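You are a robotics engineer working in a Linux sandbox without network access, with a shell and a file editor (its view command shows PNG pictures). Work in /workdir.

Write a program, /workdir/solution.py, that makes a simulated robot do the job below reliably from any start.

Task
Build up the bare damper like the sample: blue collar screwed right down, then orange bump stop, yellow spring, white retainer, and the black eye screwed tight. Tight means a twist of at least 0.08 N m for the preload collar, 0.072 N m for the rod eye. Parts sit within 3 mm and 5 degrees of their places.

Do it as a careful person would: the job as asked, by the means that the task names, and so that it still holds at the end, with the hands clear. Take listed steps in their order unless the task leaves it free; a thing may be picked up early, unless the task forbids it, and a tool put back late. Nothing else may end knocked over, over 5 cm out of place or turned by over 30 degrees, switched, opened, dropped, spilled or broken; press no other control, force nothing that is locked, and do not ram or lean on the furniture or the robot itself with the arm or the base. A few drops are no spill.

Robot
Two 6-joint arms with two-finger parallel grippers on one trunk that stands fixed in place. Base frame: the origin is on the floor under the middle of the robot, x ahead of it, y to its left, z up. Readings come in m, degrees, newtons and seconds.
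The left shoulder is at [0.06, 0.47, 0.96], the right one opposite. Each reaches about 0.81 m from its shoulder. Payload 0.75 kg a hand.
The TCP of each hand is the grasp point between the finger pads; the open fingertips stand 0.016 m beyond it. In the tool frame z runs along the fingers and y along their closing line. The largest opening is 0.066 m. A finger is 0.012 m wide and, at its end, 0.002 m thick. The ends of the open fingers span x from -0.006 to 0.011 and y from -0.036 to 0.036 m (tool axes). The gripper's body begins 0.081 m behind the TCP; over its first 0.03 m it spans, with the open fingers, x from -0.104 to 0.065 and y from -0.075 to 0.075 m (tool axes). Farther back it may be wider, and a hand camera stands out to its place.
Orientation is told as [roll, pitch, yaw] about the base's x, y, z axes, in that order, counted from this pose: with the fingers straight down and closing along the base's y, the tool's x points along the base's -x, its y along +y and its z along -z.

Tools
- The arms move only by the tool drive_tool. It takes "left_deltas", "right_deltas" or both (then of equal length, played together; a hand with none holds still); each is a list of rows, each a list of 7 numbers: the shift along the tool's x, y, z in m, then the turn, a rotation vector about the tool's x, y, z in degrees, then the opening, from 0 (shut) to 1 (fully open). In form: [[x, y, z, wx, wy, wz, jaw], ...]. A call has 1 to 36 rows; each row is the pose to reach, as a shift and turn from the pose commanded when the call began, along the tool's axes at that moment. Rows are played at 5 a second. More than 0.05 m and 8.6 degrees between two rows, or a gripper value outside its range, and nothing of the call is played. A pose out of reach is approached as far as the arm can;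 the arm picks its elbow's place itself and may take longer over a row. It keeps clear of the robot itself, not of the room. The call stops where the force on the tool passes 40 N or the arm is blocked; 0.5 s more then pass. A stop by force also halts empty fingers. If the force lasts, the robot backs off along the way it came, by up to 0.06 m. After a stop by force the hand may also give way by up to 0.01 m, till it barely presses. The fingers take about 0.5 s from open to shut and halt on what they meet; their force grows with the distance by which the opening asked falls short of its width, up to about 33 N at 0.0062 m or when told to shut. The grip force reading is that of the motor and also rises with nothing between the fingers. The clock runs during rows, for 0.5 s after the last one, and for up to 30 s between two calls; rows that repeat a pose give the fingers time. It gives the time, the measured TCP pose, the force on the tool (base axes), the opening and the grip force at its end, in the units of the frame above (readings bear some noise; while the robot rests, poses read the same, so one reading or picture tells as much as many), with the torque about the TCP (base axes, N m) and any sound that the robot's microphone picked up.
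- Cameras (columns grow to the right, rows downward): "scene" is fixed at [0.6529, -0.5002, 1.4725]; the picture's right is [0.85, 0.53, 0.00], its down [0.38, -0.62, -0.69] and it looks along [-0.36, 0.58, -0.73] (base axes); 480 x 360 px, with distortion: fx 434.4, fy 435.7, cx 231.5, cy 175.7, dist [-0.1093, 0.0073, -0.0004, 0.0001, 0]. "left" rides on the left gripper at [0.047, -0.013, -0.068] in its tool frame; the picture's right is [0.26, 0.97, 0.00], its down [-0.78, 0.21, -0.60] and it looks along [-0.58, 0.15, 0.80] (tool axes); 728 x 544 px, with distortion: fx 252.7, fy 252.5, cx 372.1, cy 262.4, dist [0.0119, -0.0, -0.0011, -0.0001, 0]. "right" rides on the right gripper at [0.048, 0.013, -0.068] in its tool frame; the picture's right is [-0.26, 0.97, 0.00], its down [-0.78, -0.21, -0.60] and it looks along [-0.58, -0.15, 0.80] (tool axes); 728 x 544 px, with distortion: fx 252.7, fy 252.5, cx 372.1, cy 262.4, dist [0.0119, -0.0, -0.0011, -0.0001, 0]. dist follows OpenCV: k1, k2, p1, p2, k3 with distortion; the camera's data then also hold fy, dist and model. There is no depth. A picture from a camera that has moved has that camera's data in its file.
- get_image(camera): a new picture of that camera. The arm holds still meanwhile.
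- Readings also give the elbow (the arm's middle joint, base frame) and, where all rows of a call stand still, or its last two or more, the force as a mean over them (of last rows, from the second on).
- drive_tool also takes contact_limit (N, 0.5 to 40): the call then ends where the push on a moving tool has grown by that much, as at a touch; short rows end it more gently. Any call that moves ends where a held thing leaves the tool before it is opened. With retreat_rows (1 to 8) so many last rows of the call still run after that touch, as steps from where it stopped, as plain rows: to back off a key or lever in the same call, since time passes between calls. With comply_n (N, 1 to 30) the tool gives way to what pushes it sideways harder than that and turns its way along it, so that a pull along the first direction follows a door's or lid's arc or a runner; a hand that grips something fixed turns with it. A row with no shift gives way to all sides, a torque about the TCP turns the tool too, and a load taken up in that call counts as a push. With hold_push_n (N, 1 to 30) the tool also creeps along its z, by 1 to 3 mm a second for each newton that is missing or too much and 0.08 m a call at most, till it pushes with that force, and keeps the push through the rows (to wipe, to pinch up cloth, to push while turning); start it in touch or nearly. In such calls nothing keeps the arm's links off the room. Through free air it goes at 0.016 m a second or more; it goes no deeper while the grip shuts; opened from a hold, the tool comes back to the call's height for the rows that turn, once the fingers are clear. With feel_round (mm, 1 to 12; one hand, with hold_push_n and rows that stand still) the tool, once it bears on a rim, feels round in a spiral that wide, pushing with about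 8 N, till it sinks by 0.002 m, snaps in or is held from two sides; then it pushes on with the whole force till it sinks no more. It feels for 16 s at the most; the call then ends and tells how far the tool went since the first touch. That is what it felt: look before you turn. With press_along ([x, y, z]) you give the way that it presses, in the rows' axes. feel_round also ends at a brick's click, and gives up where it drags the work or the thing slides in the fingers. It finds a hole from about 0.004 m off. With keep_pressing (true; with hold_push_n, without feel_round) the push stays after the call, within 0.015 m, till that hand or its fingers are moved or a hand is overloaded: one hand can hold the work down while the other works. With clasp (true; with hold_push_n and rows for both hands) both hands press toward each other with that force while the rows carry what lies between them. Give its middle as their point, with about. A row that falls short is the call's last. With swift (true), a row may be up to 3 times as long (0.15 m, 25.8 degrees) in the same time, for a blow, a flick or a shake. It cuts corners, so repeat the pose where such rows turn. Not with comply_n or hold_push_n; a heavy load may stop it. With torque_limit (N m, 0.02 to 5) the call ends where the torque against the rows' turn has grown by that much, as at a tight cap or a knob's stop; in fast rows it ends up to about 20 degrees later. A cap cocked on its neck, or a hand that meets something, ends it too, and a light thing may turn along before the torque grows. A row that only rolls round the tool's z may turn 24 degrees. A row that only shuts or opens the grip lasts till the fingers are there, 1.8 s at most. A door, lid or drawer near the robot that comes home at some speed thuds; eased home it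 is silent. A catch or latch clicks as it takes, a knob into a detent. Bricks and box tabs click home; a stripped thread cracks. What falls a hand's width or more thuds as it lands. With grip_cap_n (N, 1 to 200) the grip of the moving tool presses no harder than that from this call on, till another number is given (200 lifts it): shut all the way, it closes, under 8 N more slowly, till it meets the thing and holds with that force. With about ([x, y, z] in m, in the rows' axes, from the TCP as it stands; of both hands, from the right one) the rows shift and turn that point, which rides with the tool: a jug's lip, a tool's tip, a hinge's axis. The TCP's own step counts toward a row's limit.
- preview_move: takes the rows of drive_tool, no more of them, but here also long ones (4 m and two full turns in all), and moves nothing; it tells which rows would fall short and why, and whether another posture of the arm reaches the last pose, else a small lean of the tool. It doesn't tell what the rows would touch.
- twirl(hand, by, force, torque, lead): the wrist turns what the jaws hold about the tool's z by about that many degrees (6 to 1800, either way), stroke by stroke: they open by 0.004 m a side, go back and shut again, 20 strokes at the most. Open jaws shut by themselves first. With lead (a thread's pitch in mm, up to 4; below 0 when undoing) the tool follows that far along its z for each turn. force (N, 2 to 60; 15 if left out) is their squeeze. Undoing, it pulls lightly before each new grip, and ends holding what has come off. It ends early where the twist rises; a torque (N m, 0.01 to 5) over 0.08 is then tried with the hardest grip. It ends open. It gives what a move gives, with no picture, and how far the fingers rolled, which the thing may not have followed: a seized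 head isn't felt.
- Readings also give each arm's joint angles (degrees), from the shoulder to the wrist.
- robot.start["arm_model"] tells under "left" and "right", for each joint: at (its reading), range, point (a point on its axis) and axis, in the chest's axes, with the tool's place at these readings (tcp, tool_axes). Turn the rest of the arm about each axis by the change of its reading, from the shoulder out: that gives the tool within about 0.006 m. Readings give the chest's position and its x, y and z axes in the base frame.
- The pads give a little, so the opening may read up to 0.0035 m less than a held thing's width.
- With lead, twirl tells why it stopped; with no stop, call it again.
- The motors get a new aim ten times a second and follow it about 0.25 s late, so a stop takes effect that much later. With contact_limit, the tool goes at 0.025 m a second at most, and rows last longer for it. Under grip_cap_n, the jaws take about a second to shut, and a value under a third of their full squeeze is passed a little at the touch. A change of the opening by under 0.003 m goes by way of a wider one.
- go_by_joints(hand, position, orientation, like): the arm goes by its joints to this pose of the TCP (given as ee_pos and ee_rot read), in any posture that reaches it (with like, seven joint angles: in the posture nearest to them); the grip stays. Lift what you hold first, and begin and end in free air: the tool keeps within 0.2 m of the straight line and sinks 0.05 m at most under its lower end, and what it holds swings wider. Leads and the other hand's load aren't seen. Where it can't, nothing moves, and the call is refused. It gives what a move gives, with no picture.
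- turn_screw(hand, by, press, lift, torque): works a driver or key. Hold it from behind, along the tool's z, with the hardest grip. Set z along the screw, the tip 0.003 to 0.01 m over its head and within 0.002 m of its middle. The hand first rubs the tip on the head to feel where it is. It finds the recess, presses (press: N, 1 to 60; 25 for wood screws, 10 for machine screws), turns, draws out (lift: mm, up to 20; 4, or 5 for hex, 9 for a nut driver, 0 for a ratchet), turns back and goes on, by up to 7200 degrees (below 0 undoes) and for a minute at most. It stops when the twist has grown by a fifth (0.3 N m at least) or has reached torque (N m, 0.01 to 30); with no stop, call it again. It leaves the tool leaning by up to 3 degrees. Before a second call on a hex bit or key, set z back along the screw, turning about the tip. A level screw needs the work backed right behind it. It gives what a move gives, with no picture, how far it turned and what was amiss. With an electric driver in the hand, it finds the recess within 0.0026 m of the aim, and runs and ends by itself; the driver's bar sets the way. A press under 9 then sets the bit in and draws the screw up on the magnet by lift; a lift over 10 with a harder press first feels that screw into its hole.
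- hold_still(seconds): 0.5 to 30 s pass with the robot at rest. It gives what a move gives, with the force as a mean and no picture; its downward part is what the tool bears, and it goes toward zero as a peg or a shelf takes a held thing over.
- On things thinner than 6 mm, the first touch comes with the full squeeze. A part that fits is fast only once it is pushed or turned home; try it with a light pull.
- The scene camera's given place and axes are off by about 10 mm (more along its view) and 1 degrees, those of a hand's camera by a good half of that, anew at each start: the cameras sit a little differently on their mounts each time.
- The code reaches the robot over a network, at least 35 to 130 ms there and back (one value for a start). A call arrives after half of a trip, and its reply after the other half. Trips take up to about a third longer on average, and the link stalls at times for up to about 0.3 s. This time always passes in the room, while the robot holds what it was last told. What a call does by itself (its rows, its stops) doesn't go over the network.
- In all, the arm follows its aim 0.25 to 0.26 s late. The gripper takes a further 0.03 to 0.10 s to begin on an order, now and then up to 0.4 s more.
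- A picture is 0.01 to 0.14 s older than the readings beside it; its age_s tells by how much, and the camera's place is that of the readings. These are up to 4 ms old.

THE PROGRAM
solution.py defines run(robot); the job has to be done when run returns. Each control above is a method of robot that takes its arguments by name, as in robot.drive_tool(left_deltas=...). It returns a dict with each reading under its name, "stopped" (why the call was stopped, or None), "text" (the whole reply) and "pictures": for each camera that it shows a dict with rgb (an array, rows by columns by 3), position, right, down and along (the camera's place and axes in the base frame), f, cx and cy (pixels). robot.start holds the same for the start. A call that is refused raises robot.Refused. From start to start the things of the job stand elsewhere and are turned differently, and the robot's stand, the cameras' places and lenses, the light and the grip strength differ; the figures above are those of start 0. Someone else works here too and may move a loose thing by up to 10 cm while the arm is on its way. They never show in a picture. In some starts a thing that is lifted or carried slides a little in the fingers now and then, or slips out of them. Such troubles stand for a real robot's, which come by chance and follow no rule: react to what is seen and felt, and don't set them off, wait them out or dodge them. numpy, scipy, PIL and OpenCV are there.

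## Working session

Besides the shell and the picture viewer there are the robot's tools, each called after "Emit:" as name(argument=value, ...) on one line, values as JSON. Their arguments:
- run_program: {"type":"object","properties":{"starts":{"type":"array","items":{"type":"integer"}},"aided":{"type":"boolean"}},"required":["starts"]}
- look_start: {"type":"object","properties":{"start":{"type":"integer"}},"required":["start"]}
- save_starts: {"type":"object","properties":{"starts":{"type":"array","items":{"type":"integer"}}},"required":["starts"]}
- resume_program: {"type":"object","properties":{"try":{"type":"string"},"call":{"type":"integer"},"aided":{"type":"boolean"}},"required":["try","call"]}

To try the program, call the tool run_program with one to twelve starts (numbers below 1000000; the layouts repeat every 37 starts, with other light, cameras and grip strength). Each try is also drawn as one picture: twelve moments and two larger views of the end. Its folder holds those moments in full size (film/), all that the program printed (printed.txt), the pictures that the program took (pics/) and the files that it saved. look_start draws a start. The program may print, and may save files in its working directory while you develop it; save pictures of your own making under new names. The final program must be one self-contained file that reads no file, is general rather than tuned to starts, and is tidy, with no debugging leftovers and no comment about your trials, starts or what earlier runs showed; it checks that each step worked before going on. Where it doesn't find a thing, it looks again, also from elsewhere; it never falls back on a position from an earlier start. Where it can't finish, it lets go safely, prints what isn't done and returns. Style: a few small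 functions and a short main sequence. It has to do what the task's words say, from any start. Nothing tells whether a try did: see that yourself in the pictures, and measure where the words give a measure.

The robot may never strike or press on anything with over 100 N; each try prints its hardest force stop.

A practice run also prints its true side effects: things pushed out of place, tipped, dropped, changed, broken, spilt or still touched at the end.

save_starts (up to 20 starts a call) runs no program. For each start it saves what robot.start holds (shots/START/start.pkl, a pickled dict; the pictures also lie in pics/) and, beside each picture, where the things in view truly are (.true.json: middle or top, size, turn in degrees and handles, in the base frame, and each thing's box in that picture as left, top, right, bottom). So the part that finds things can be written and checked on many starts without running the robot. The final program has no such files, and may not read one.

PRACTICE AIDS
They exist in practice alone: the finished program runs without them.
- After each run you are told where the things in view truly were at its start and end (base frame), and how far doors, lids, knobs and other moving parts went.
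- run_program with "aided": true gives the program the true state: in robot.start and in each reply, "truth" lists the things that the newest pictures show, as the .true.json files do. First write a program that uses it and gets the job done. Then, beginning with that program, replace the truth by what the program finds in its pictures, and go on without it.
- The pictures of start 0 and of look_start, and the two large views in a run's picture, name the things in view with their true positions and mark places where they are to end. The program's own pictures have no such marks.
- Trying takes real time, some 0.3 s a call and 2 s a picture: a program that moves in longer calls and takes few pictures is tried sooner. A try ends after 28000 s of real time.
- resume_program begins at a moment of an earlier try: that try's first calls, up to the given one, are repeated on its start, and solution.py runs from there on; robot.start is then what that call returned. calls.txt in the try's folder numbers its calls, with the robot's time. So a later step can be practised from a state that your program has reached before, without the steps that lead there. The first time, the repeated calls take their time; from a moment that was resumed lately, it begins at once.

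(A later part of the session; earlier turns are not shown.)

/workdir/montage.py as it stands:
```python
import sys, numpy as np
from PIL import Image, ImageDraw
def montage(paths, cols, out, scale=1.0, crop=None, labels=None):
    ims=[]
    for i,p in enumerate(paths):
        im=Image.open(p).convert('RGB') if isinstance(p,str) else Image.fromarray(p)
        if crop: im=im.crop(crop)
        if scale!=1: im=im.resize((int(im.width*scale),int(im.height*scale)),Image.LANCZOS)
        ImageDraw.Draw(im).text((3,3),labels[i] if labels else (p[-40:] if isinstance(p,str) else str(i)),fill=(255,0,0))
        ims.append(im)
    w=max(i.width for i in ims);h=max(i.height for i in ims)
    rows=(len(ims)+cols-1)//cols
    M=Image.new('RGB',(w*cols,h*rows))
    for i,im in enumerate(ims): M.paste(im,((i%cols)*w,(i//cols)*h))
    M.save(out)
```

View /workdir/view/m1.png

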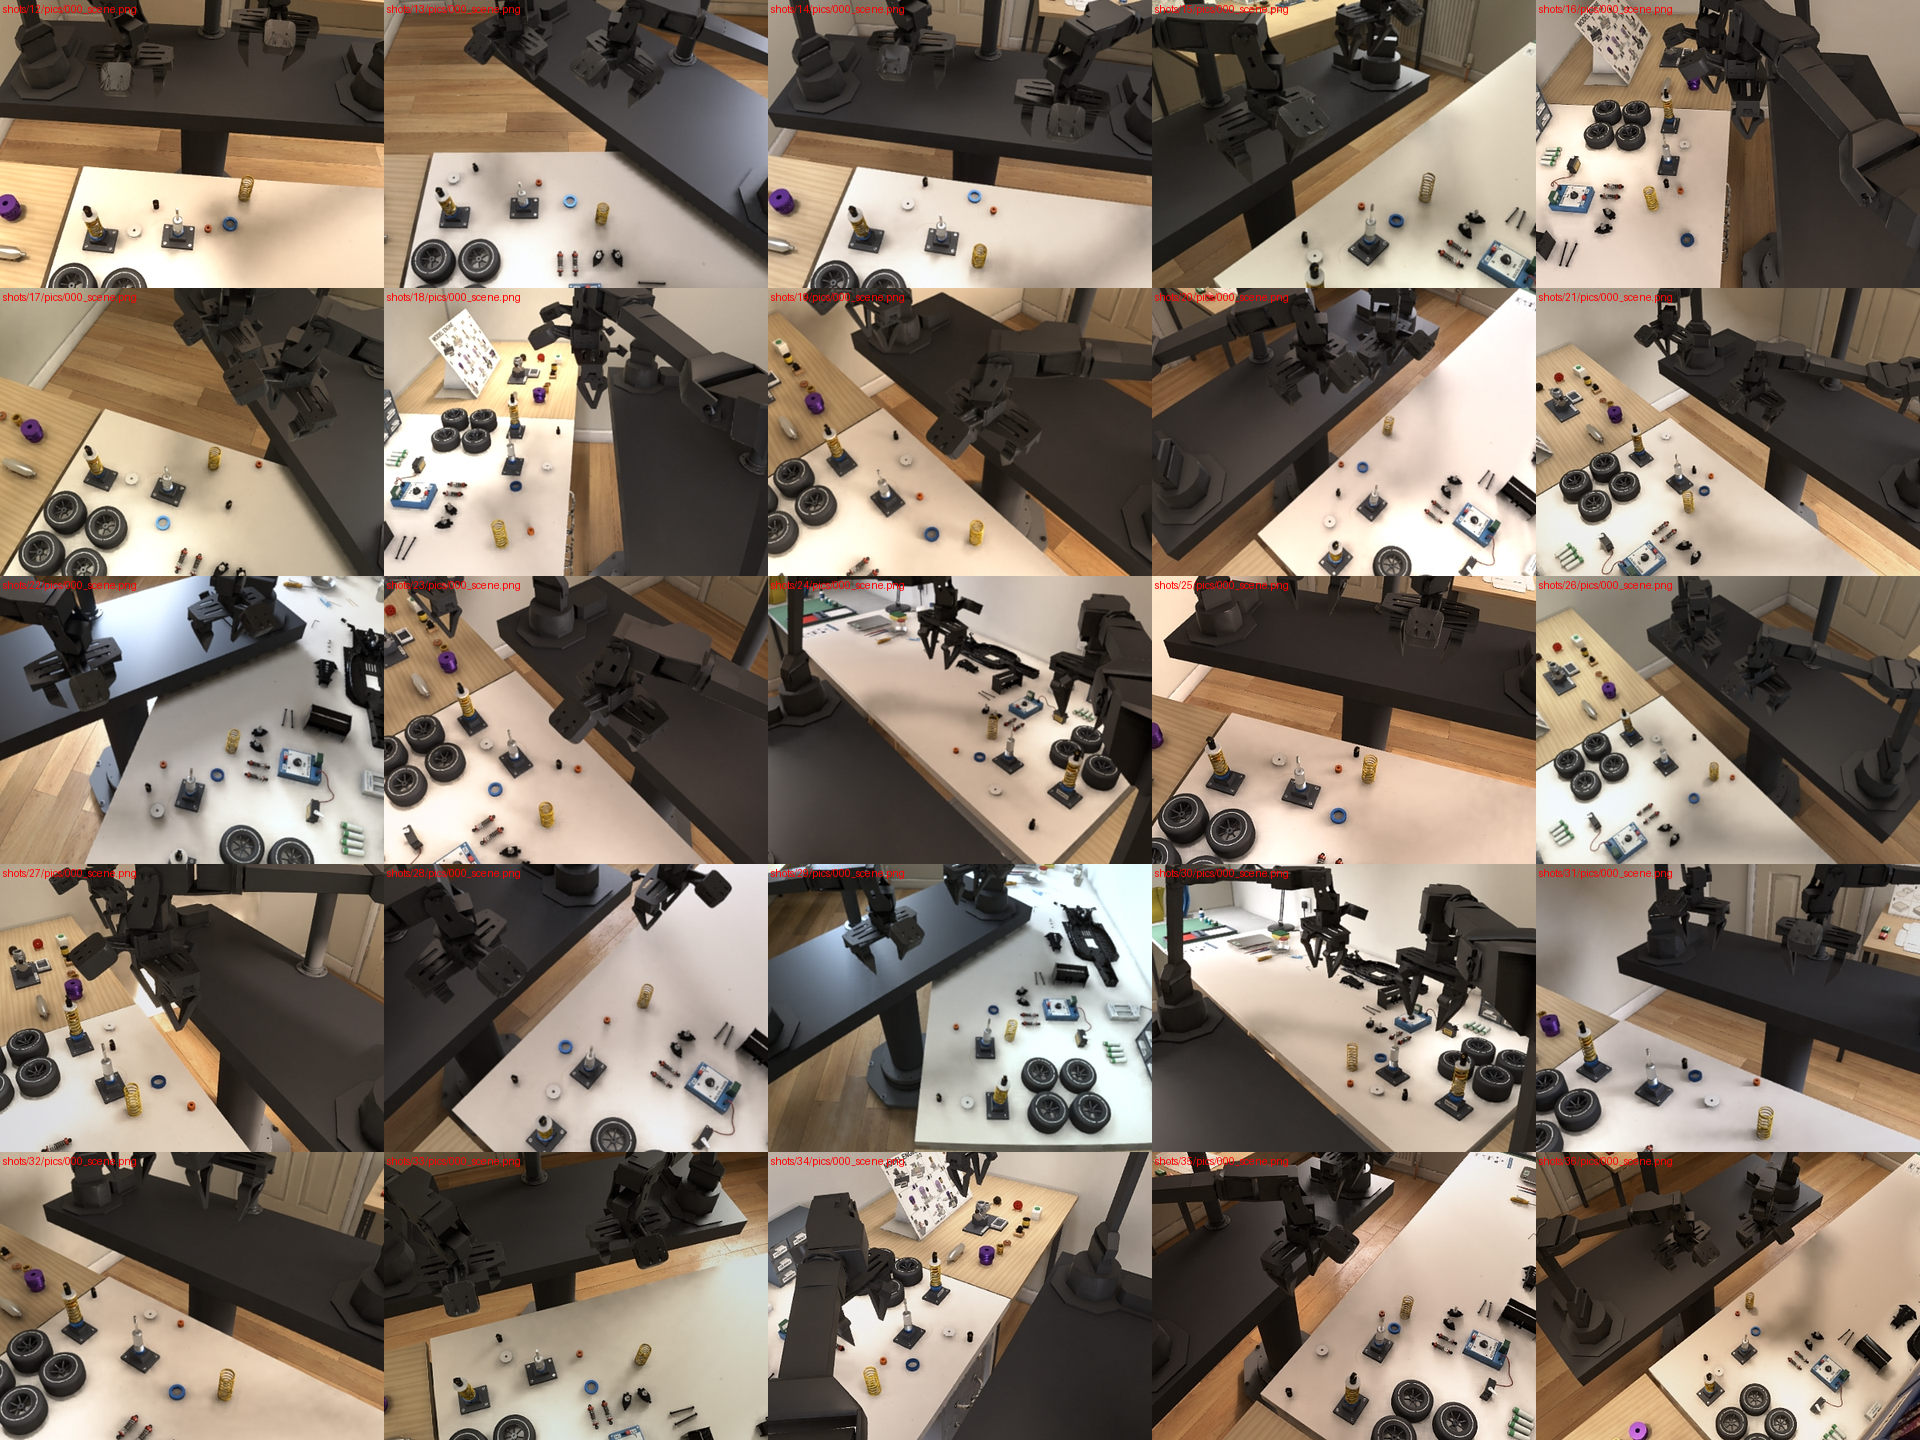

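```bash
cd /workdir; cat > dev.py <<'E'
import json, pickle, numpy as np, cv2
from PIL import Image
from scipy.spatial.transform import Rotation as Rot
np.set_printoptions(precision=4,suppress=True,linewidth=200)
def load(path):
    d=json.load(open(path.replace('.png','.json')))
    d={k:(np.array(v) if isinstance(v,list) else v) for k,v in d.items()}
    d['rgb']=np.array(Image.open(path).convert('RGB'));return d
def K(p): return np.array([[p['f'],0,p['cx']],[0,p['fy'],p['cy']],[0,0,1.]])
def Rc(p):
    R=np.column_stack([p['right'],p['down'],p['along']]);u,_,v=np.linalg.svd(R);return u@v
def proj(p,X,R=None,t=None):
    R=Rc(p) if R is None else R; t=p['position'] if t is None else t
    Xc=(np.atleast_2d(X)-t)@R
    return cv2.projectPoints(Xc,np.zeros(3),np.zeros(3),K(p),np.array(p['dist'],float))[0][:,0]
def ray(p,uv,R=None):
    R=Rc(p) if R is None else R
    n=cv2.undistortPoints(np.array(uv,float).reshape(-1,1,2),K(p),np.array(p['dist'],float))[:,0]
    return np.c_[n,np.ones(len(n))]@R.T
def onplane(p,uv,z):
    d=ray(p,uv);return p['position']+d*((z-p['position'][2])/d[:,2])[:,None]
def truth(i):
    d={}
    for c in ['scene','left','right']:
        for t in json.load(open(f'/workdir/shots/{i}/pics/000_{c}.true.json'))['things']:
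            d.setdefault(t['name'],[])
            if not any(t['centre']==u['centre'] for u in d[t['name']]): d[t['name']].append(t)
    return d
E
python3 - <<'E'
from dev import *
p=load('shots/0/pics/000_scene.png')
pts={'s1':(200+291/4,120+453/4),'s2':(200+323/4,120+545/4),'s3':(200+401/4,120+533/4)}
for k,v in pts.items(): print(k,onplane(p,[np.array(v)-.5],0.758))
print('ret',onplane(p,[(200+294/4-.5,120+754/4-.5)],0.759),'collar',onplane(p,[(200+242/4-.5,120+343/4-.5)],0.759))
for v in [(454,752),(495,866),(584,847)]: print(onplane(p,[(200+v[0]/4-.5,120+v[1]/4-.5)],0.758))
for i in range(37):
    t=truth(i)
    print(i,[ (k,u['centre'],u.get('yaw'),u.get('axis')) for k in ['tester knob','tester switch','model shock absorber'] for u in t.get(k,[])][:3])
E
```

```text
s1 [[ 0.4489 -0.0153  0.758 ]]
s2 [[ 0.4881 -0.0555  0.758 ]]
s3 [[ 0.5175 -0.0295  0.758 ]]
ret [[ 0.5284 -0.1601  0.759 ]] collar [[0.3929 0.0337 0.759 ]]
[[ 0.5888 -0.1217  0.758 ]]
[[ 0.6266 -0.161   0.758 ]]
[[ 0.6563 -0.1334  0.758 ]]
0 [('tester knob', [0.541, 0.265, 0.782], None, [0.0, 0.0, -1.0]), ('tester switch', [0.516, 0.247, 0.78], None, [0.71, -0.71, 0.0]), ('model shock absorber', [0.482, 0.178, 0.757], -45.0, None)]
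1 [('tester knob', [0.67, 0.105, 0.782], None, [0.0, 0.0, -1.0]), ('tester switch', [0.64, 0.11, 0.78], None, [0.0, -1.0, 0.0]), ('model shock absorber', [0.567, 0.085, 0.757], -90.0, None)]
2 [('tester knob', [0.72, 0.155, 0.782], None, [0.0, 0.0, -1.0]), ('tester switch', [0.69, 0.16, 0.78], None, [0.0, -1.0, 0.0]), ('model shock absorber', [0.617, 0.135, 0.757], -90.0, None)]
3 [('tester switch', [0.64, 0.06, 0.78], None, [0.0, -1.0, 0.0]), ('model shock absorber', [0.567, 0.035, 0.757], -90.0, None), ('model shock absorber', [0.567, 0.0, 0.757], -90.0, None)]
4 [('tester switch', [0.64, 0.06, 0.78], None, [0.0, -1.0, 0.0]), ('model shock absorber', [0.567, 0.035, 0.757], -90.0, None), ('model shock absorber', [0.567, 0.0, 0.757], -90.0, None)]
5 [('tester knob', [0.67, 0.055, 0.782], None, [0.0, 0.0, -1.0]), ('tester switch', [0.64, 0.06, 0.78], None, [0.0, -1.0, 0.0]), ('model shock absorber', [0.567, 0.0, 0.757], -90.0, None)]
6 [('tester switch', [0.69, 0.01, 0.78], None, [0.0, -1.0, 0.0]), ('model shock absorber', [0.617, -0.015, 0.757], -90.0, None), ('model shock absorber', [0.617, -0.05, 0.757], -90.0, None)]
7 [('model shock absorber', [0.567, 0.1, 0.757], -90.0, None), ('model shock absorber', [0.567, 0.135, 0.757], -90.0, None)]
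8 [('tester switch', [0.64, 0.16, 0.78], None, [0.0, -1.0, 0.0]), ('model shock absorber', [0.567, 0.135, 0.757], -90.0, None), ('model shock absorber', [0.567, 0.1, 0.757], -90.0, None)]
9 [('model shock absorber', [0.617, 0.085, 0.757], -90.0, None), ('model shock absorber', [0.617, 0.05, 0.757], -90.0, None)]
10 [('tester switch', [0.64, 0.01, 0.78], None, [0.0, -1.0, 0.0]), ('model shock absorber', [0.567, -0.015, 0.757], -90.0, None), ('model shock absorber', [0.567, -0.05, 0.757], -90.0, None)]
11 [('tester switch', [0.69, 0.16, 0.78], None, [0.0, -1.0, 0.0]), ('model shock absorber', [0.617, 0.135, 0.757], -90.0, None), ('model shock absorber', [0.617, 0.1, 0.757], -90.0, None)]
12 [('model shock absorber', [0.617, 0.05, 0.757], -90.0, None)]
13 [('tester knob', [0.541, 0.265, 0.782], None, [0.0, 0.0, -1.0]), ('tester switch', [0.516, 0.247, 0.78], None, [0.71, -0.71, 0.0]), ('model shock absorber', [0.482, 0.178, 0.757], -45.0, None)]
14 [('tester knob', [0.67, 0.105, 0.782], None, [0.0, 0.0, -1.0]), ('tester switch', [0.64, 0.11, 0.78], None, [0.0, -1.0, 0.0]), ('model shock absorber', [0.567, 0.085, 0.757], -90.0, None)]
15 [('model shock absorber', [0.567, 0.05, 0.757], -90.0, None)]
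16 [('model shock absorber', [0.617, 0.05, 0.757], -90.0, None), ('model shock absorber', [0.617, 0.085, 0.757], -90.0, None)]
17 [('tester knob', [0.541, 0.336, 0.782], None, [0.0, 0.0, -1.0]), ('tester switch', [0.516, 0.318, 0.78], None, [0.71, -0.71, 0.0]), ('model shock absorber', [0.482, 0.249, 0.757], -45.0, None)]
18 []
19 [('tester knob', [0.67, 0.105, 0.782], None, [0.0, 0.0, -1.0]), ('tester switch', [0.64, 0.11, 0.78], None, [0.0, -1.0, 0.0]), ('model shock absorber', [0.567, 0.085, 0.757], -90.0, None)]
20 [('tester switch', [0.64, 0.01, 0.78], None, [0.0, -1.0, 0.0]), ('model shock absorber', [0.567, -0.015, 0.757], -90.0, None), ('model shock absorber', [0.567, -0.05, 0.757], -90.0, None)]
21 [('tester switch', [0.69, 0.06, 0.78], None, [0.0, -1.0, 0.0]), ('model shock absorber', [0.617, 0.035, 0.757], -90.0, None), ('model shock absorber', [0.617, 0.0, 0.757], -90.0, None)]
22 [('tester knob', [0.541, 0.265, 0.782], None, [0.0, 0.0, -1.0]), ('tester switch', [0.516, 0.247, 0.78], None, [0.71, -0.71, 0.0]), ('model shock absorber', [0.482, 0.178, 0.757], -45.0, None)]
23 [('model shock absorber', [0.517, -0.065, 0.757], -90.0, None), ('model shock absorber', [0.517, -0.1, 0.757], -90.0, None)]
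24 [('model shock absorber', [0.567, 0.085, 0.757], -90.0, None), ('model shock absorber', [0.567, 0.05, 0.757], -90.0, None)]
25 [('model shock absorber', [0.617, 0.085, 0.757], -90.0, None), ('model shock absorber', [0.617, 0.05, 0.757], -90.0, None)]
26 []
27 [('model shock absorber', [0.567, 0.185, 0.757], -90.0, None), ('model shock absorber', [0.567, 0.15, 0.757], -90.0, None)]
28 [('tester switch', [0.64, 0.21, 0.78], None, [0.0, -1.0, 0.0]), ('model shock absorber', [0.567, 0.185, 0.757], -90.0, None), ('model shock absorber', [0.567, 0.15, 0.757], -90.0, None)]
29 [('tester knob', [0.541, 0.265, 0.782], None, [0.0, 0.0, -1.0]), ('tester switch', [0.516, 0.247, 0.78], None, [0.71, -0.71, 0.0]), ('model shock absorber', [0.482, 0.178, 0.757], -45.0, None)]
30 [('tester switch', [0.64, 0.16, 0.78], None, [0.0, -1.0, 0.0]), ('model shock absorber', [0.567, 0.135, 0.757], -90.0, None), ('model shock absorber', [0.567, 0.1, 0.757], -90.0, None)]
31 []
32 [('model shock absorber', [0.567, 0.185, 0.757], -90.0, None), ('model shock absorber', [0.567, 0.15, 0.757], -90.0, None)]
33 [('tester switch', [0.64, 0.01, 0.78], None, [0.0, -1.0, 0.0]), ('model shock absorber', [0.567, -0.015, 0.757], -90.0, None), ('model shock absorber', [0.567, -0.05, 0.757], -90.0, None)]
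34 [('tester switch', [0.64, 0.01, 0.78], None, [0.0, -1.0, 0.0]), ('model shock absorber', [0.567, -0.015, 0.757], -90.0, None), ('model shock absorber', [0.567, -0.05, 0.757], -90.0, None)]
35 [('model shock absorber', [0.617, 0.0, 0.757], -90.0, None)]
36 [('tester switch', [0.64, 0.01, 0.78], None, [0.0, -1.0, 0.0]), ('model shock absorber', [0.567, -0.015, 0.757], -90.0, None), ('model shock absorber', [0.567, -0.05, 0.757], -90.0, None)]
```

```bash
cd /workdir; cat > kin.py <<'E'
import numpy as np
from scipy.spatial.transform import Rotation as Rot
DOWN=np.diag([-1.,1,-1])
J6=[0,1,3,4,5,6]
def rot(r): return Rot.from_euler('xyz',r,degrees=True).as_matrix()@DOWN
def pose(p,R):
    T=np.eye(4);T[:3,:3]=R;T[:3,3]=p;return T
def rv(w): return Rot.from_rotvec(w).as_matrix()
def lg(R): return Rot.from_matrix(R).as_rotvec()
def diff(A,B): return np.r_[A[:3,3]-B[:3,3],lg(A[:3,:3]@B[:3,:3].T)]
class Arm:
    def __init__(s,robot,h,start=None):
        s.r=robot;s.h=h;s.last=start or robot.start
        m=s.last['arm_model'][h]
        s.q0=np.radians(m['at'])[J6];s.P=np.array(m['point'])[J6]+s.last['chest position']
        s.A=np.array(m['axis'])[J6];s.A/=np.linalg.norm(s.A,axis=1)[:,None]
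        s.T0=pose(np.array(m['tcp'])+s.last['chest position'],Rot.from_matrix(np.array(m['tool_axes']).T).as_matrix())
        s.cmd=s.read();s.jaw=1.;s.log=[]
    def read(s,r=None):
        r=r or s.last
        return pose(r[s.h+'_ee_pos'],rot(r[s.h+'_ee_rot']))
    def q(s,r=None): return np.radians((r or s.last)[s.h+'_joint angles'])[J6]
    def fk(s,q,jac=False):
        T=np.eye(4);ax=[];pt=[]
        for a,p,d in zip(s.A,s.P,q-s.q0):
            ax.append(T[:3,:3]@a);pt.append(T[:3,:3]@p+T[:3,3])
            R=rv(a*d);T=T@pose(p-R@p,R)
        T=T@s.T0
        if not jac: return T
        ax=np.array(ax);return T,np.r_[np.cross(ax,T[:3,3]-np.array(pt)).T,ax.T]
    def ik(s,T,q=None):
        q=s.q() if q is None else q.copy()
        for _ in range(60):
            F,J=s.fk(q,True);e=diff(T,F)
            if np.abs(e).max()<1e-6: break
            d=np.linalg.solve(J.T@J+1e-6*np.eye(6),J.T@e)
            q=q+d*min(1,0.2/np.abs(d).max());q[2]=max(q[2],np.radians(12))
        return q
    def play(s,Ts,jaw=None,**kw):
        if jaw is not None: s.jaw=jaw
        rows=[]
        for T in Ts:
            D=np.linalg.inv(s.cmd)@T
            rows.append([float(x) for x in [*D[:3,3],*np.degrees(lg(D[:3,:3])),s.jaw]])
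        s.last=s.r.drive_tool(**{s.h+'_deltas':rows},**kw)
        s.cmd=Ts[-1].copy()
        s.log.append(('move',s.cmd.copy(),{k:v for k,v in s.last.items() if k!='pictures'}))
        return s.last
    def move(s,T,jaw=None,step=0.03,hold=0,**kw):
        d=diff(T,s.cmd)
        n=int(max(1,np.ceil(np.linalg.norm(d[:3])/step),np.ceil(np.degrees(np.linalg.norm(d[3:]))/8)))
        return s.play([pose(s.cmd[:3,3]+d[:3]*f,rv(d[3:]*f)@s.cmd[:3,:3]) for f in np.arange(1,n+1)/n]+[T]*hold,jaw,**kw)
    def pic(s,tag=''):
        r=s.r.get_image(camera=s.h);p=r['pictures'][s.h]
        s.log.append(('pic',tag,p,r.get('truth')));return p
E
cat > solution.py <<'E'
import sys, pickle
sys.path.insert(0,'/workdir')
from kin import *
def run(robot):
    L=Arm(robot,'left');A=Arm(robot,'right')
    L.move(pose([0.3,0.3,1.05],rot([0,0,0])))
    A.move(pose([0.38,-0.08,0.96],rot([0,0,45])))
    T0=pose([0.425,-0.06,0.90],rot([0,-15,45]))
    A.move(T0)
    q0=A.ik(T0);print(np.degrees(q0))
    for j in range(6):
        seq=list(np.arange(0,3.01,.5))+list(np.arange(2.5,-3.01,-.5))+list(np.arange(-2.5,3.01,.5))+[0]
        for k,a in enumerate(seq):
            q=q0.copy();q[j]+=np.radians(a*(0.6 if j<2 else 1.3))
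            r=A.move(A.fk(q))
            if r['stopped']: print(r['text'])
            if k>=6 and k%2==0: A.pic(f'{j} {a}')
    pickle.dump((robot.start,A.log),open('log.pkl','wb'))
E
```

```text
(no output)
```

Emit:
run_program(starts=[0])

```text
start 0: the program ran to its end; ended at 170 s after 273 calls; force stops 0; side effects: none; picture: runs/005_start0/film.png
truly, at the start (base frame, m): bump stop middle [0.316, 0.022, 0.756], turned -69.0 degrees; coil spring middle [0.354, 0.153, 0.787], turned -109.0 degrees; spring retainer middle [0.524, -0.143, 0.754], turned -100.0 degrees; preload collar middle [0.384, 0.054, 0.754], turned -77.0 degrees; rod eye middle [0.415, -0.05, 0.765], turned 19.0 degrees; wheel nut middle [0.442, 0.216, 0.78], turned -75.0 degrees; wheel nut middle [0.41, 0.247, 0.78], turned -25.0 degrees; hub carrier middle [0.445, 0.216, 0.766], turned -75.0 degrees; hub carrier middle [0.411, 0.25, 0.766], turned -25.0 degrees; model shock absorber middle [0.482, 0.178, 0.757], turned -45.0 degrees; model shock absorber middle [0.507, 0.153, 0.757], turned -45.0 degrees; shock absorber rod middle [0.5, 0.196, 0.757], slid to -0.0 (shut 0.0, open 0.011); tester switch middle [0.516, 0.247, 0.78], slid to 0.0 (shut 0.0, open 0.01); shock absorber rod middle [0.525, 0.171, 0.757], slid to -0.0 (shut 0.0, open 0.011); tester knob middle [0.541, 0.265, 0.782], turned to 45.0 degrees (shut 0.0, open 135.0); drive shaft middle [0.402, 0.345, 0.753], turned -49.0 degrees
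truly, at the end (base frame, m): bump stop middle [0.316, 0.022, 0.756], turned -69.0 degrees; coil spring middle [0.354, 0.153, 0.787], turned -109.0 degrees; spring retainer middle [0.524, -0.143, 0.754], turned -100.0 degrees; preload collar middle [0.384, 0.054, 0.754], turned -77.0 degrees; rod eye middle [0.415, -0.05, 0.765], turned 19.0 degrees; narrow model wheel middle [0.643, 0.028, 0.771], turned 5.0 degrees; model shock absorber middle [0.507, 0.153, 0.757], turned -45.0 degrees; model shock absorber middle [0.482, 0.178, 0.757], turned -45.0 degrees; shock absorber rod middle [0.525, 0.171, 0.757], slid to -0.0 (shut 0.0, open 0.011); wheel nut middle [0.41, 0.247, 0.78], turned -25.0 degrees; wheel nut middle [0.442, 0.216, 0.78], turned -75.0 degrees; shock absorber rod middle [0.5, 0.196, 0.757], slid to -0.0 (shut 0.0, open 0.011); hub carrier middle [0.445, 0.216, 0.766], turned -75.0 degrees; drive shaft middle [0.402, 0.345, 0.753], turned -49.0 degrees; hub carrier middle [0.411, 0.25, 0.766], turned -25.0 degrees; wide model wheel middle [0.721, -0.042, 0.776], turned -45.0 degrees
truly, parts that move: shock absorber rod slides from 0 (shut) to 11 (open) mm: -0 at the start, -0 to -0 on the way, -0 at the end; tester switch slides from 0 (shut) to 10 (open) mm: 0 at the start, 0 to 0 on the way, 0 at the end; tester knob turns from 0 (shut) to 135 (open) degrees: 45 at the start, 45 to 45 on the way, 45 at the end
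[48.63140372 32.3140343  74.87210028 -1.11017979 57.8889898   4.05592245]
```

```bash
cd /workdir; ls runs
```

```text
002_start1
004_start0
005_start0
```

```bash
cd /workdir; python3 -c "import matplotlib; print(matplotlib.__version__)"; pip list 2>/dev/null; python3 - <<'E'
from dev import *
from kin import *
start,log=pickle.load(open('runs/005_start0/log.pkl','rb'))
A=Arm(None,'right',start)
mv=[l for l in log if l[0]=='move'][2:]
n=len(mv)//6
for j in range(6):
    print('joint',j)
    o=[]
    for l in mv[j*n:(j+1)*n]:
        qc=A.ik(l[1],A.q(l[2]));qm=A.ik(A.read(l[2]),A.q(l[2]))
        o.append(np.r_[np.degrees(qc[j]),np.degrees(qm[j]),np.degrees(qc-qm),np.degrees(qm-A.q(l[2])),l[2]['right_ft_force']])
    np.set_printoptions(precision=2)
    print(np.array(o)[:, [0,1,2+j,8+j]].T)
    print(np.array(o)[-1])
E
```

```text
joint 0
[[48.63 48.93 49.23 49.53 49.83 50.13 50.43 50.13 49.83 49.53 49.23 48.93 48.63 48.33 48.03 47.73 47.43 47.13 46.83 47.13 47.43 47.73 48.03 48.33 48.63 48.93 49.23 49.53 49.83 50.13 50.43 48.63]
 [48.67 48.75 49.12 49.35 49.81 49.96 50.29 50.29 50.03 49.68 49.49 49.04 48.72 48.37 48.26 47.81 47.5  47.17 46.9  46.9  47.05 47.45 47.67 48.01 48.34 48.79 48.89 49.26 49.59 49.9  50.2  48.69]
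 [-0.04  0.18  0.11  0.18  0.03  0.18  0.14 -0.16 -0.2  -0.15 -0.26 -0.11 -0.09 -0.04 -0.23 -0.08 -0.07 -0.04 -0.07  0.23  0.38  0.28  0.37  0.32  0.29  0.14  0.34  0.27  0.24  0.24  0.23 -0.06]
 [-0.03 -0.05 -0.08 -0.05  0.01 -0.04 -0.01 -0.01 -0.07 -0.02 -0.01 -0.06 -0.08 -0.03 -0.04 -0.09 -0.1  -0.03 -0.1   0.   -0.05 -0.05 -0.03 -0.09 -0.06 -0.01 -0.01 -0.04 -0.01 -0.    0.   -0.01]]
[48.63 48.69 -0.06 -0.1   0.28 -0.25 -0.16  0.17 -0.01  0.02 -0.01 -0.06 -0.05 -0.02 -1.3  -1.2   1.3 ]
joint 1
[[32.31 32.61 32.91 33.21 33.51 33.81 34.11 33.81 33.51 33.21 32.91 32.61 32.31 32.01 31.71 31.41 31.11 30.81 30.51 30.81 31.11 31.41 31.71 32.01 32.31 32.61 32.91 33.21 33.51 33.81 34.11 32.31]
 [32.42 32.46 32.57 32.77 33.02 33.19 33.63 33.69 33.68 33.7  33.7  33.69 33.66 33.64 33.59 33.11 32.87 32.52 32.02 31.99 31.95 31.94 31.93 31.93 31.94 31.98 32.44 32.66 32.97 33.01 33.6  33.65]
 [-0.1   0.15  0.34  0.44  0.49  0.62  0.48  0.13 -0.16 -0.48 -0.78 -1.07 -1.35 -1.62 -1.87 -1.7  -1.76 -1.71 -1.51 -1.17 -0.83 -0.53 -0.22  0.09  0.37  0.64  0.47  0.55  0.54  0.8   0.51 -1.34]
 [ 0.02  0.06 -0.03 -0.03  0.02 -0.01 -0.07 -0.01 -0.02 -0.   -0.   -0.01 -0.04 -0.06 -0.01  0.01 -0.03 -0.08 -0.08 -0.01 -0.05 -0.06 -0.07 -0.07 -0.06 -0.02 -0.06 -0.04 -0.03 -0.09 -0.1  -0.05]]
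[32.31 33.65  0.03 -1.34 -0.32 -0.25  0.07 -0.25 -0.1  -0.05 -0.    0.04  0.12 -0.09  2.4   3.6  -2.2 ]
joint 2
[[74.87 75.52 76.17 76.82 77.47 78.12 78.77 78.12 77.47 76.82 76.17 75.52 74.87 74.22 73.57 72.92 72.27 71.62 70.97 71.62 72.27 72.92 73.57 74.22 74.87 75.52 76.17 76.82 77.47 78.12 78.77 74.87]
 [75.28 75.29 75.91 76.6  77.35 77.86 78.7  78.65 77.87 77.33 77.01 76.21 75.66 75.   74.25 73.4  72.84 72.16 71.33 71.4  72.21 73.06 73.74 74.38 74.54 75.65 76.26 76.61 77.58 78.07 78.59 76.18]
 [-0.41  0.23  0.26  0.22  0.12  0.27  0.07 -0.52 -0.4  -0.51 -0.84 -0.69 -0.78 -0.78 -0.68 -0.47 -0.57 -0.54 -0.36  0.23  0.07 -0.14 -0.17 -0.16  0.34 -0.12 -0.09  0.21 -0.11  0.05  0.19 -1.31]
 [ 0.08 -0.01 -0.09 -0.1   0.05 -0.04 -0.    0.05 -0.03  0.03  0.01  0.01  0.06  0.1  -0.05  0.1   0.04  0.06  0.03 -0.    0.11 -0.04 -0.06  0.08  0.04  0.05  0.16  0.01  0.08 -0.03 -0.01  0.08]]
[74.87 76.18  0.01 -0.8  -1.31 -0.17  0.61 -0.13 -0.08 -0.09  0.08 -0.04 -0.02 -0.02 -3.6  -3.9  -2.9 ]
joint 3
[[-1.11 -0.46  0.19  0.84  1.49  2.14  2.79  2.14  1.49  0.84  0.19 -0.46 -1.11 -1.76 -2.41 -3.06 -3.71 -4.36 -5.01 -4.36 -3.71 -3.06 -2.41 -1.76 -1.11 -0.46  0.19  0.84  1.49  2.14  2.79 -1.11]
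 [-0.96 -0.53  0.44  0.75  1.55  2.23  2.56  2.31  2.09  1.48  0.59 -0.24 -0.87 -1.25 -2.1  -2.6  -3.42 -3.92 -4.42 -4.2  -3.65 -2.89 -2.58 -1.51 -1.19 -0.45  0.26  0.89  1.26  2.24  2.74 -0.48]
 [-0.15  0.06 -0.25  0.09 -0.06 -0.09  0.23 -0.17 -0.6  -0.64 -0.4  -0.22 -0.24 -0.51 -0.32 -0.46 -0.29 -0.44 -0.59 -0.16 -0.06 -0.17  0.17 -0.25  0.08 -0.01 -0.07 -0.05  0.23 -0.1   0.05 -0.63]
 [-0.06 -0.03  0.04  0.05 -0.05  0.03  0.06  0.01  0.09 -0.02 -0.01  0.06 -0.07  0.05  0.    0.    0.08  0.08 -0.02  0.    0.05  0.01  0.02 -0.01  0.11  0.05  0.06  0.09 -0.04  0.04  0.04  0.02]]
[-1.11 -0.48 -0.   -0.57 -0.25 -0.63  0.26 -0.07 -0.06 -0.02  0.12  0.02 -0.07 -0.08  5.3   6.3   1.2 ]
joint 4
[[57.89 58.54 59.19 59.84 60.49 61.14 61.79 61.14 60.49 59.84 59.19 58.54 57.89 57.24 56.59 55.94 55.29 54.64 53.99 54.64 55.29 55.94 56.59 57.24 57.89 58.54 59.19 59.84 60.49 61.14 61.79 57.89]
 [57.66 58.37 58.93 59.54 59.77 60.73 61.06 61.14 60.83 59.59 59.37 58.71 58.32 57.54 56.51 55.93 55.48 54.71 54.14 54.17 54.81 55.28 55.88 56.69 57.28 57.71 58.4  59.03 59.95 60.45 61.23 58.2 ]
 [ 0.23  0.17  0.26  0.3   0.72  0.41  0.73 -0.   -0.34  0.24 -0.18 -0.18 -0.43 -0.3   0.08  0.01 -0.19 -0.07 -0.16  0.47  0.48  0.66  0.71  0.55  0.61  0.83  0.79  0.81  0.54  0.69  0.56 -0.31]
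 [-0.04 -0.13  0.03  0.04  0.07 -0.07  0.06  0.04  0.03 -0.01  0.07 -0.09  0.02 -0.06 -0.09  0.03  0.08 -0.09 -0.06 -0.03  0.11 -0.02  0.08  0.09 -0.02  0.01  0.   -0.17  0.05  0.05  0.03  0.  ]]
[57.89 58.2  -0.05 -0.47 -0.42 -0.02 -0.31 -0.24 -0.02 -0.02 -0.01  0.01  0.   -0.1  -1.1  -2.1  -0.3 ]
joint 5
[[ 4.06  4.71  5.36  6.01  6.66  7.31  7.96  7.31  6.66  6.01  5.36  4.71  4.06  3.41  2.76  2.11  1.46  0.81  0.16  0.81  1.46  2.11  2.76  3.41  4.06  4.71  5.36  6.01  6.66  7.31  7.96  4.06]
 [ 4.31  4.45  5.58  5.63  6.69  6.86  8.    7.44  6.74  6.59  5.25  4.95  4.27  3.27  3.28  2.69  1.7   0.97  0.6   0.67  1.05  1.7   2.47  2.98  3.63  4.58  4.96  6.19  6.37  6.97  7.6   4.46]
 [-0.25  0.26 -0.22  0.38 -0.03  0.45 -0.05 -0.13 -0.08 -0.58  0.1  -0.25 -0.21  0.14 -0.53 -0.59 -0.25 -0.16 -0.44  0.14  0.4   0.41  0.28  0.42  0.42  0.12  0.39 -0.18  0.29  0.34  0.35 -0.41]
 [-0.09 -0.15 -0.02 -0.07 -0.01 -0.04  0.   -0.06 -0.06 -0.01 -0.15 -0.05 -0.03 -0.03 -0.02 -0.01  0.   -0.03 -0.   -0.13 -0.15 -0.1  -0.03 -0.12 -0.07 -0.12 -0.14 -0.01 -0.03 -0.13 -0.1  -0.04]]
[ 4.06  4.46  0.02 -0.41 -0.32 -0.12  0.34 -0.41  0.01 -0.08  0.1   0.01 -0.05 -0.04  1.4   2.    0.7 ]Traceback (most recent call last):
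  File "<string>", line 1, in <module>
    import matplotlib; print(matplotlib.__version__)
    ^^^^^^^^^^^^^^^^^
ModuleNotFoundError: No module named 'matplotlib'
```

```bash
cd /workdir; ls runs/005_start0/pics | head -12; python3 -c "
from PIL import Image
import glob
f=sorted(glob.glob('runs/005_start0/pics/*right.png'))[1]
a=Image.open(f);b=a.crop((290,60,450,300)).resize((800,1200),Image.BICUBIC)
M=Image.new('RGB',(1528,1200));M.paste(a,(0,0));M.paste(b,(728,0));M.save('view/m1.png')
"
```

```text
000_left.json
000_left.png
000_right.json
000_right.png
000_scene.json
000_scene.png
012_right.json
012_right.png
016_right.json
016_right.png
019_right.json
019_right.png
```

View /workdir/view/m1.png

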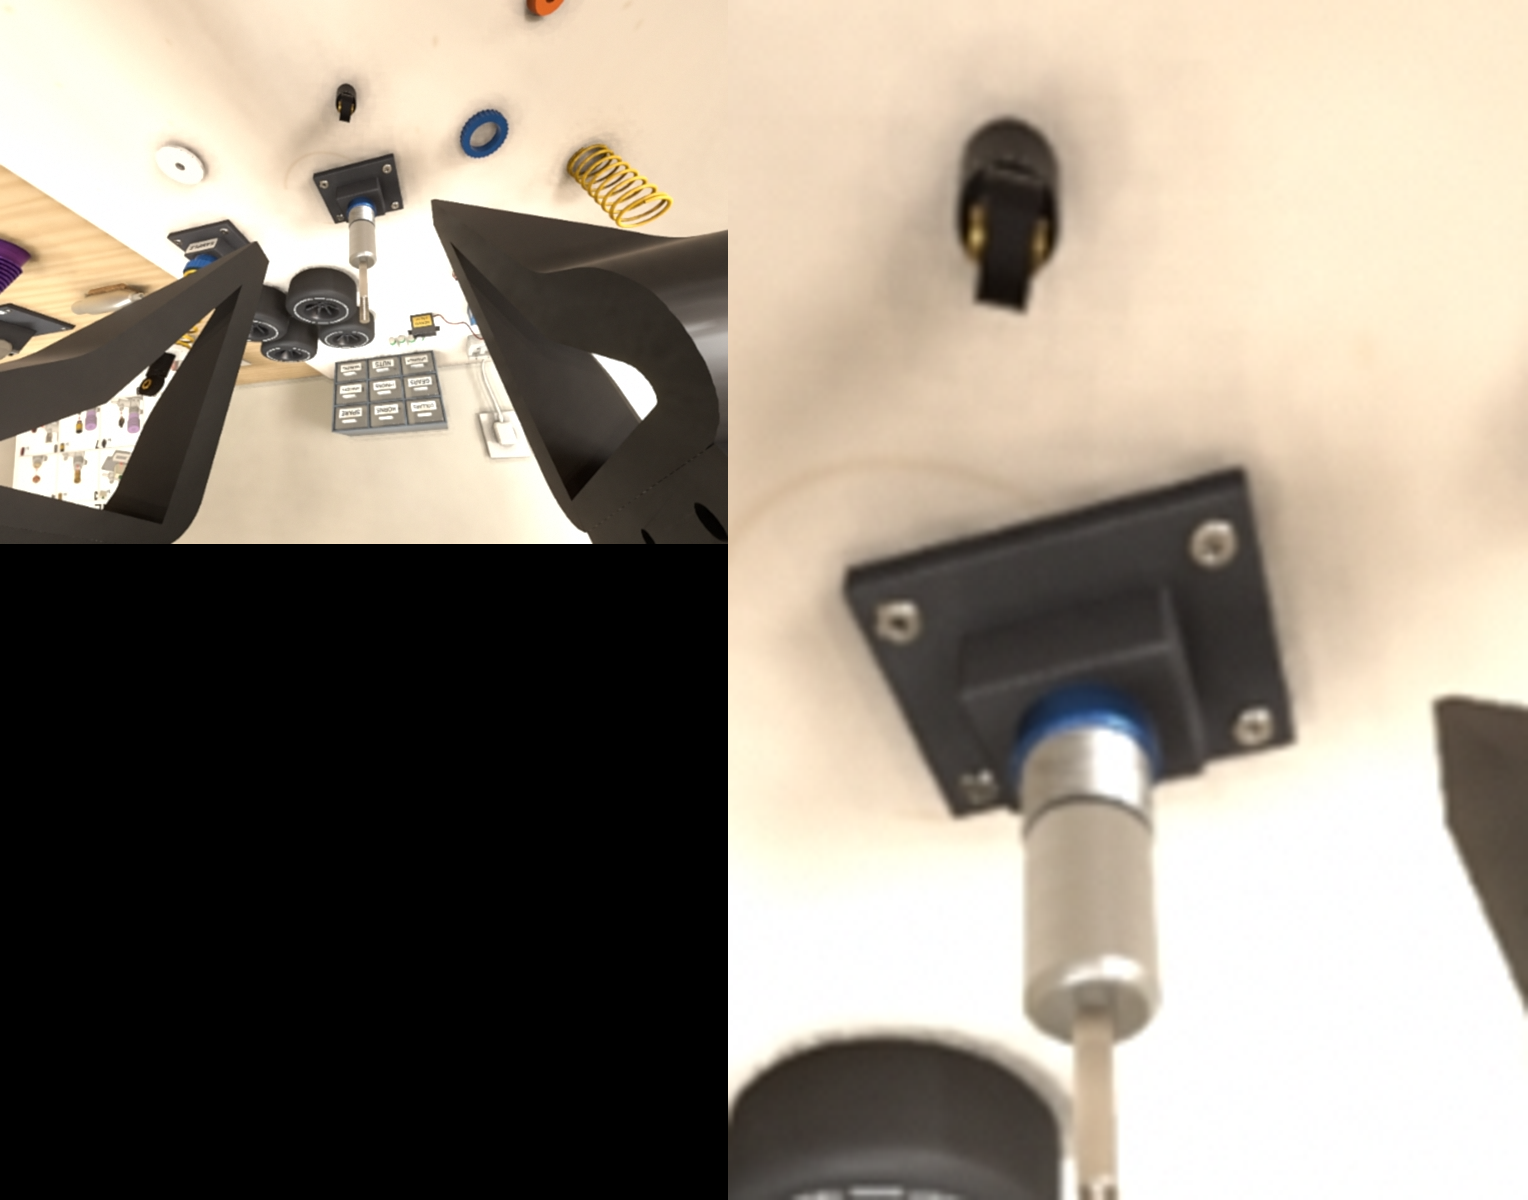

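```bash
cd /workdir; cat > ba.py <<'E'
from dev import *
from scipy.optimize import least_squares
from scipy.ndimage import map_coordinates, gaussian_filter1d
def rv(w): return Rot.from_rotvec(w).as_matrix()
P0=dict(a1=.026,b1=.035,h1=.006,a2=.015,b2=.02,h2=.024,r3=.0125,h3=.033,r4=.0102,h4=.048,r5=.010,h5=.082,r6=.0026,h6=.125,sx=.019,sy=.028,rs=.004,hs=.007)
def prims(P):
    return [('box',P['a1'],P['b1'],0,P['h1']),('box',P['a2'],P['b2'],P['h1'],P['h2']),('cyl',P['r3'],0,P['h2'],P['h3']),('cyl',P['r4'],0,P['h3'],P['h4']),('cyl',P['r5'],0,P['h4'],P['h5']),('cyl',P['r6'],0,P['h5'],P['h6'])]
def hidden(X,c,pr):
    s=np.linspace(0.004,1,300)[:,None,None]**2
    Y=X+(c-X)*s;h=np.zeros(len(X),bool);e=2e-4
    for k,a,b,z0,z1 in pr:
        inn=(np.abs(Y[...,0])<a-e)&(np.abs(Y[...,1])<b-e) if k=='box' else np.hypot(Y[...,0],Y[...,1])<a-e
        h|=(inn&(Y[...,2]>z0-e)&(Y[...,2]<z1-e)).any(0)
    return h
def curves(P,c):
    out=[]
    def line(A,B,n,tag):
        A=np.array(A,float);B=np.array(B,float);s=(np.arange(n)+1)/(n+1)
        out.append((A+(B-A)*s[:,None],np.tile((B-A)/np.linalg.norm(B-A),(n,1)),tag))
    def arc(r,z,a0,a1,n,tag,x=0,y=0):
        a=a0+(a1-a0)*(np.arange(n)+.5)/n
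        out.append((np.c_[x+r*np.cos(a),y+r*np.sin(a),z+0*a],np.c_[-np.sin(a),np.cos(a),0*a],tag))
    for k,(a,b,z0,z1) in enumerate([(P['a1'],P['b1'],0,P['h1']),(P['a2'],P['b2'],P['h1'],P['h2'])]):
        C=[(a,b),(-a,b),(-a,-b),(a,-b)]
        for i in range(4):
            A,B=C[i],C[(i+1)%4]
            line((*A,z0),(*B,z0),14,f'b{k}lo{i}');line((*A,z1),(*B,z1),14,f'b{k}hi{i}');line((*A,z0),(*A,z1),2 if k==0 else 4,f'b{k}v{i}')
    az=np.arctan2(c[1],c[0]);d=np.hypot(c[0],c[1])
    for r,z0,z1,n,tag in [(P['r3'],P['h2'],P['h3'],3,'cap'),(P['r4'],P['h3'],P['h4'],5,'thr'),(P['r5'],P['h4'],P['h5']-.002,12,'body'),(P['r6'],P['h5']+.003,P['h6']-.012,12,'rod')]:
        h=np.arccos(r/d)
        for s in (-1,1):
            x,y=r*np.cos(az+s*h),r*np.sin(az+s*h);line((x,y,z0),(x,y,z1),n,tag)
    arc(P['r3'],P['h2'],az-1.2,az+1.2,8,'caplo')
    arc(P['r4'],P['h3'],az-1.2,az+1.2,8,'thrlo')
    arc(P['r4'],P['h4'],az-1.2,az+1.2,8,'thrhi')
    arc(P['r5']-.0005,P['h5']-.0005,az+np.pi-1.2,az+np.pi+1.2,10,'bodyhi')
    arc(P['r6']-.0004,P['h6'],az+np.pi-.6,az+np.pi+.6,3,'tip')
    for sx in(-1,1):
        for sy in(-1,1): arc(P['rs'],P['hs'],0,2*np.pi,8,'screw',sx*P['sx'],sy*P['sy'])
    return np.vstack([o[0] for o in out]),np.vstack([o[1] for o in out]),np.array([o[2] for o in out for _ in o[0]])
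def draw(p,R,t,P,box,sc=6,meas=None):
    X,T,tag=curves(P,t);v=~hidden(X,t,prims(P));uv=proj(p,X[v],R,t)
    if box is None:
        lo=uv.min(0)-10;hi=uv.max(0)+10;box=(max(0,int(lo[0])),max(0,int(lo[1])),int(hi[0]),int(hi[1]))
    im=np.array(Image.fromarray(p['rgb']).crop(box).resize(((box[2]-box[0])*sc,(box[3]-box[1])*sc),Image.BICUBIC))
    for u in uv: cv2.circle(im,tuple(((u+.5-box[:2])*sc).astype(int)),2,(255,0,0),-1)
    if meas is not None:
        for u in meas: cv2.circle(im,tuple(((u+.5-box[:2])*sc).astype(int)),1,(0,255,0),-1)
    return im
def measure(p,R,t,P,rng):
    X,T,tag=curves(P,t);v=~hidden(X,t,prims(P))
    uv=proj(p,X,R,t);tn=proj(p,X+T*1e-4,R,t)-uv;tn/=np.linalg.norm(tn,axis=1)[:,None]+1e-12;n=np.c_[tn[:,1],-tn[:,0]]
    s=np.arange(-rng-1,rng+1.01,.25)
    Q=uv[:,None,None]+n[:,None,None]*s[None,:,None,None]+tn[:,None,None]*np.array([-1,0,1])[None,None,:,None]
    I=np.stack([map_coordinates(p['rgb'][...,k].astype(float),[Q[...,1],Q[...,0]],order=1,mode='nearest').mean(2) for k in range(3)],-1)
    G=np.linalg.norm(gaussian_filter1d(I,2.5,axis=1,order=1),axis=2)*4
    pk=(G[:,1:-1]>=G[:,:-2])&(G[:,1:-1]>G[:,2:]);sc=np.where(pk,G[:,1:-1]*np.exp(-.5*(s[1:-1]/rng)**2*2),0)
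    k=sc.argmax(1)+1;i=np.arange(len(k));a,b,c=G[i,k-1],G[i,k],G[i,k+1]
    off=s[k]+.25*.5*(a-c)/np.minimum(a-2*b+c,-1e-9)
    ok=v&(sc.max(1)>np.where(np.char.startswith(tag,'b1'),4,10))&(uv[:,1]>3)&(np.abs(off)<rng)
    return ok,uv+n*off[:,None],n,np.minimum(b/40,1),tag
E
cat > /tmp/a.py <<'E'
import sys;sys.path.insert(0,'/workdir')
from ba import *
from montage import *
import glob
f=sorted(glob.glob('runs/005_start0/pics/*right.png'))[1]
p=load(f)
px=lambda x,y:((x-728)/5+290-.5,y/5+60-.5)
P=P0
# stand frame: x away from robot, y to left
obj=np.array([(-P['sx'],-P['sy'],.007),(-P['sx'],P['sy'],.007),(P['sx'],P['sy'],.007),(P['sx'],-P['sy'],.007),(-P['a1'],-P['b1'],0),(-P['a1'],P['b1'],0),(P['a1'],P['b1'],.006),(P['a1'],-P['b1'],.006)])
img=np.array([px(898,621),px(1214,545),px(1253,726),px(978,787),px(848,568),px(1243,467),px(1297,742),px(955,817)])
Rs=rv([0,0,np.pi/4]);ts=np.array([.477,-.004,.75])
R=Rs.T@Rc(p);t=Rs.T@(p['position']-ts)
print(t,proj(p,obj,R,t)-img)
r=least_squares(lambda x:(proj(p,obj,rv(x[:3])@R,t+x[3:])-img).ravel(),np.zeros(6))
print(np.degrees(r.x[:3]),r.x[3:],r.fun)
Image.fromarray(draw(p,rv(r.x[:3])@R,t+r.x[3:],P,None)).save('view/m1.png')
E
python3 /tmp/a.py
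```

```text
[-0.1404  0.025   0.2044] [[ 5.1047 -1.5872]
 [ 4.2257 -1.6259]
 [ 2.7985 -2.9217]
 [ 2.573  -2.6762]
 [ 5.039  -0.4865]
 [ 4.2648  0.0689]
 [ 1.8468 -2.7967]
 [ 2.7837 -2.7729]]
[-2.9517  2.6543 -1.8678] [ 0.0133  0.0175 -0.0016] [-0.0518 -0.3291 -0.2576 -0.6802  0.5185 -0.2429 -0.6714 -0.213   0.2069  0.7131  0.1075  0.6705  0.2183  0.1771 -0.0951 -0.1485]
```

View /workdir/view/m1.png

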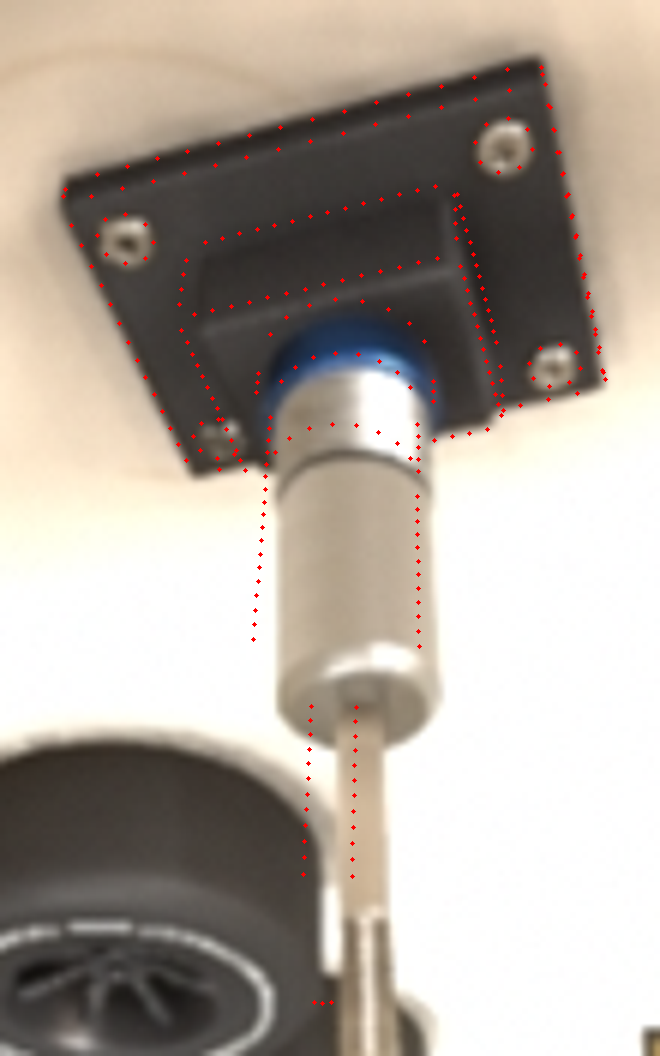

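```bash
cd /workdir; cat > solution.py <<'E'
import sys, pickle
sys.path.insert(0,'/workdir')
from kin import *
def run(robot):
    L=Arm(robot,'left');A=Arm(robot,'right')
    L.move(pose([0.3,0.3,1.05],rot([0,0,0])))
    rng=np.random.default_rng(0)
    D=np.array([.477,-.004])
    for arm,sg in [(A,1),(L,-1)]:
        arm.move(pose([0.38,-0.08*sg,0.98],rot([0,0,45*sg])))
        n=0
        while n<28:
            yaw=sg*(48+rng.uniform(-75,75));lean=rng.uniform(0,25);back=rng.uniform(0,0.09);z=rng.uniform(.915,.98)
            u=np.array([np.cos(np.radians(yaw)),np.sin(np.radians(yaw))])
            T=pose([*(D-back*u),z],rot([rng.uniform(-10,10),-lean,yaw]))
            q=arm.ik(T)
            if np.abs(diff(T,arm.fk(q))).max()>1e-4 or q[2]<np.radians(25): continue
            n+=1
            r=arm.move(T)
            if r['stopped']: print(r['text'])
            arm.pic()
        if sg==1:
            for p,r in [([.38,-.10,.93],[0,-45,45]),([.40,-.08,.88],[0,-45,45]),([.42,-.06,.85],[0,-45,45]),([.44,-.04,.85],[0,-45,45]),([.44,-.04,.85],[0,-60,45]),([.455,-.025,.87],[0,-45,45]),([.455,-.025,.87],[0,-30,45]),([.455,-.025,.87],[0,-15,45]),([.40,-.08,.95],[0,-15,45])]:
                arm.move(pose(p,rot(r)));arm.pic()
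        arm.move(pose([0.3,-0.3*sg,1.05],rot([0,0,0])))
        for j in [1,.75,.5,.25,0,1]:
            arm.move(pose([0.3,-0.3*sg,1.05],rot([0,0,0])),jaw=j,hold=3);arm.pic('jaw')
    pickle.dump((robot.start,A.log,L.log),open('log.pkl','wb'))
E
```

```text
(no output)
```

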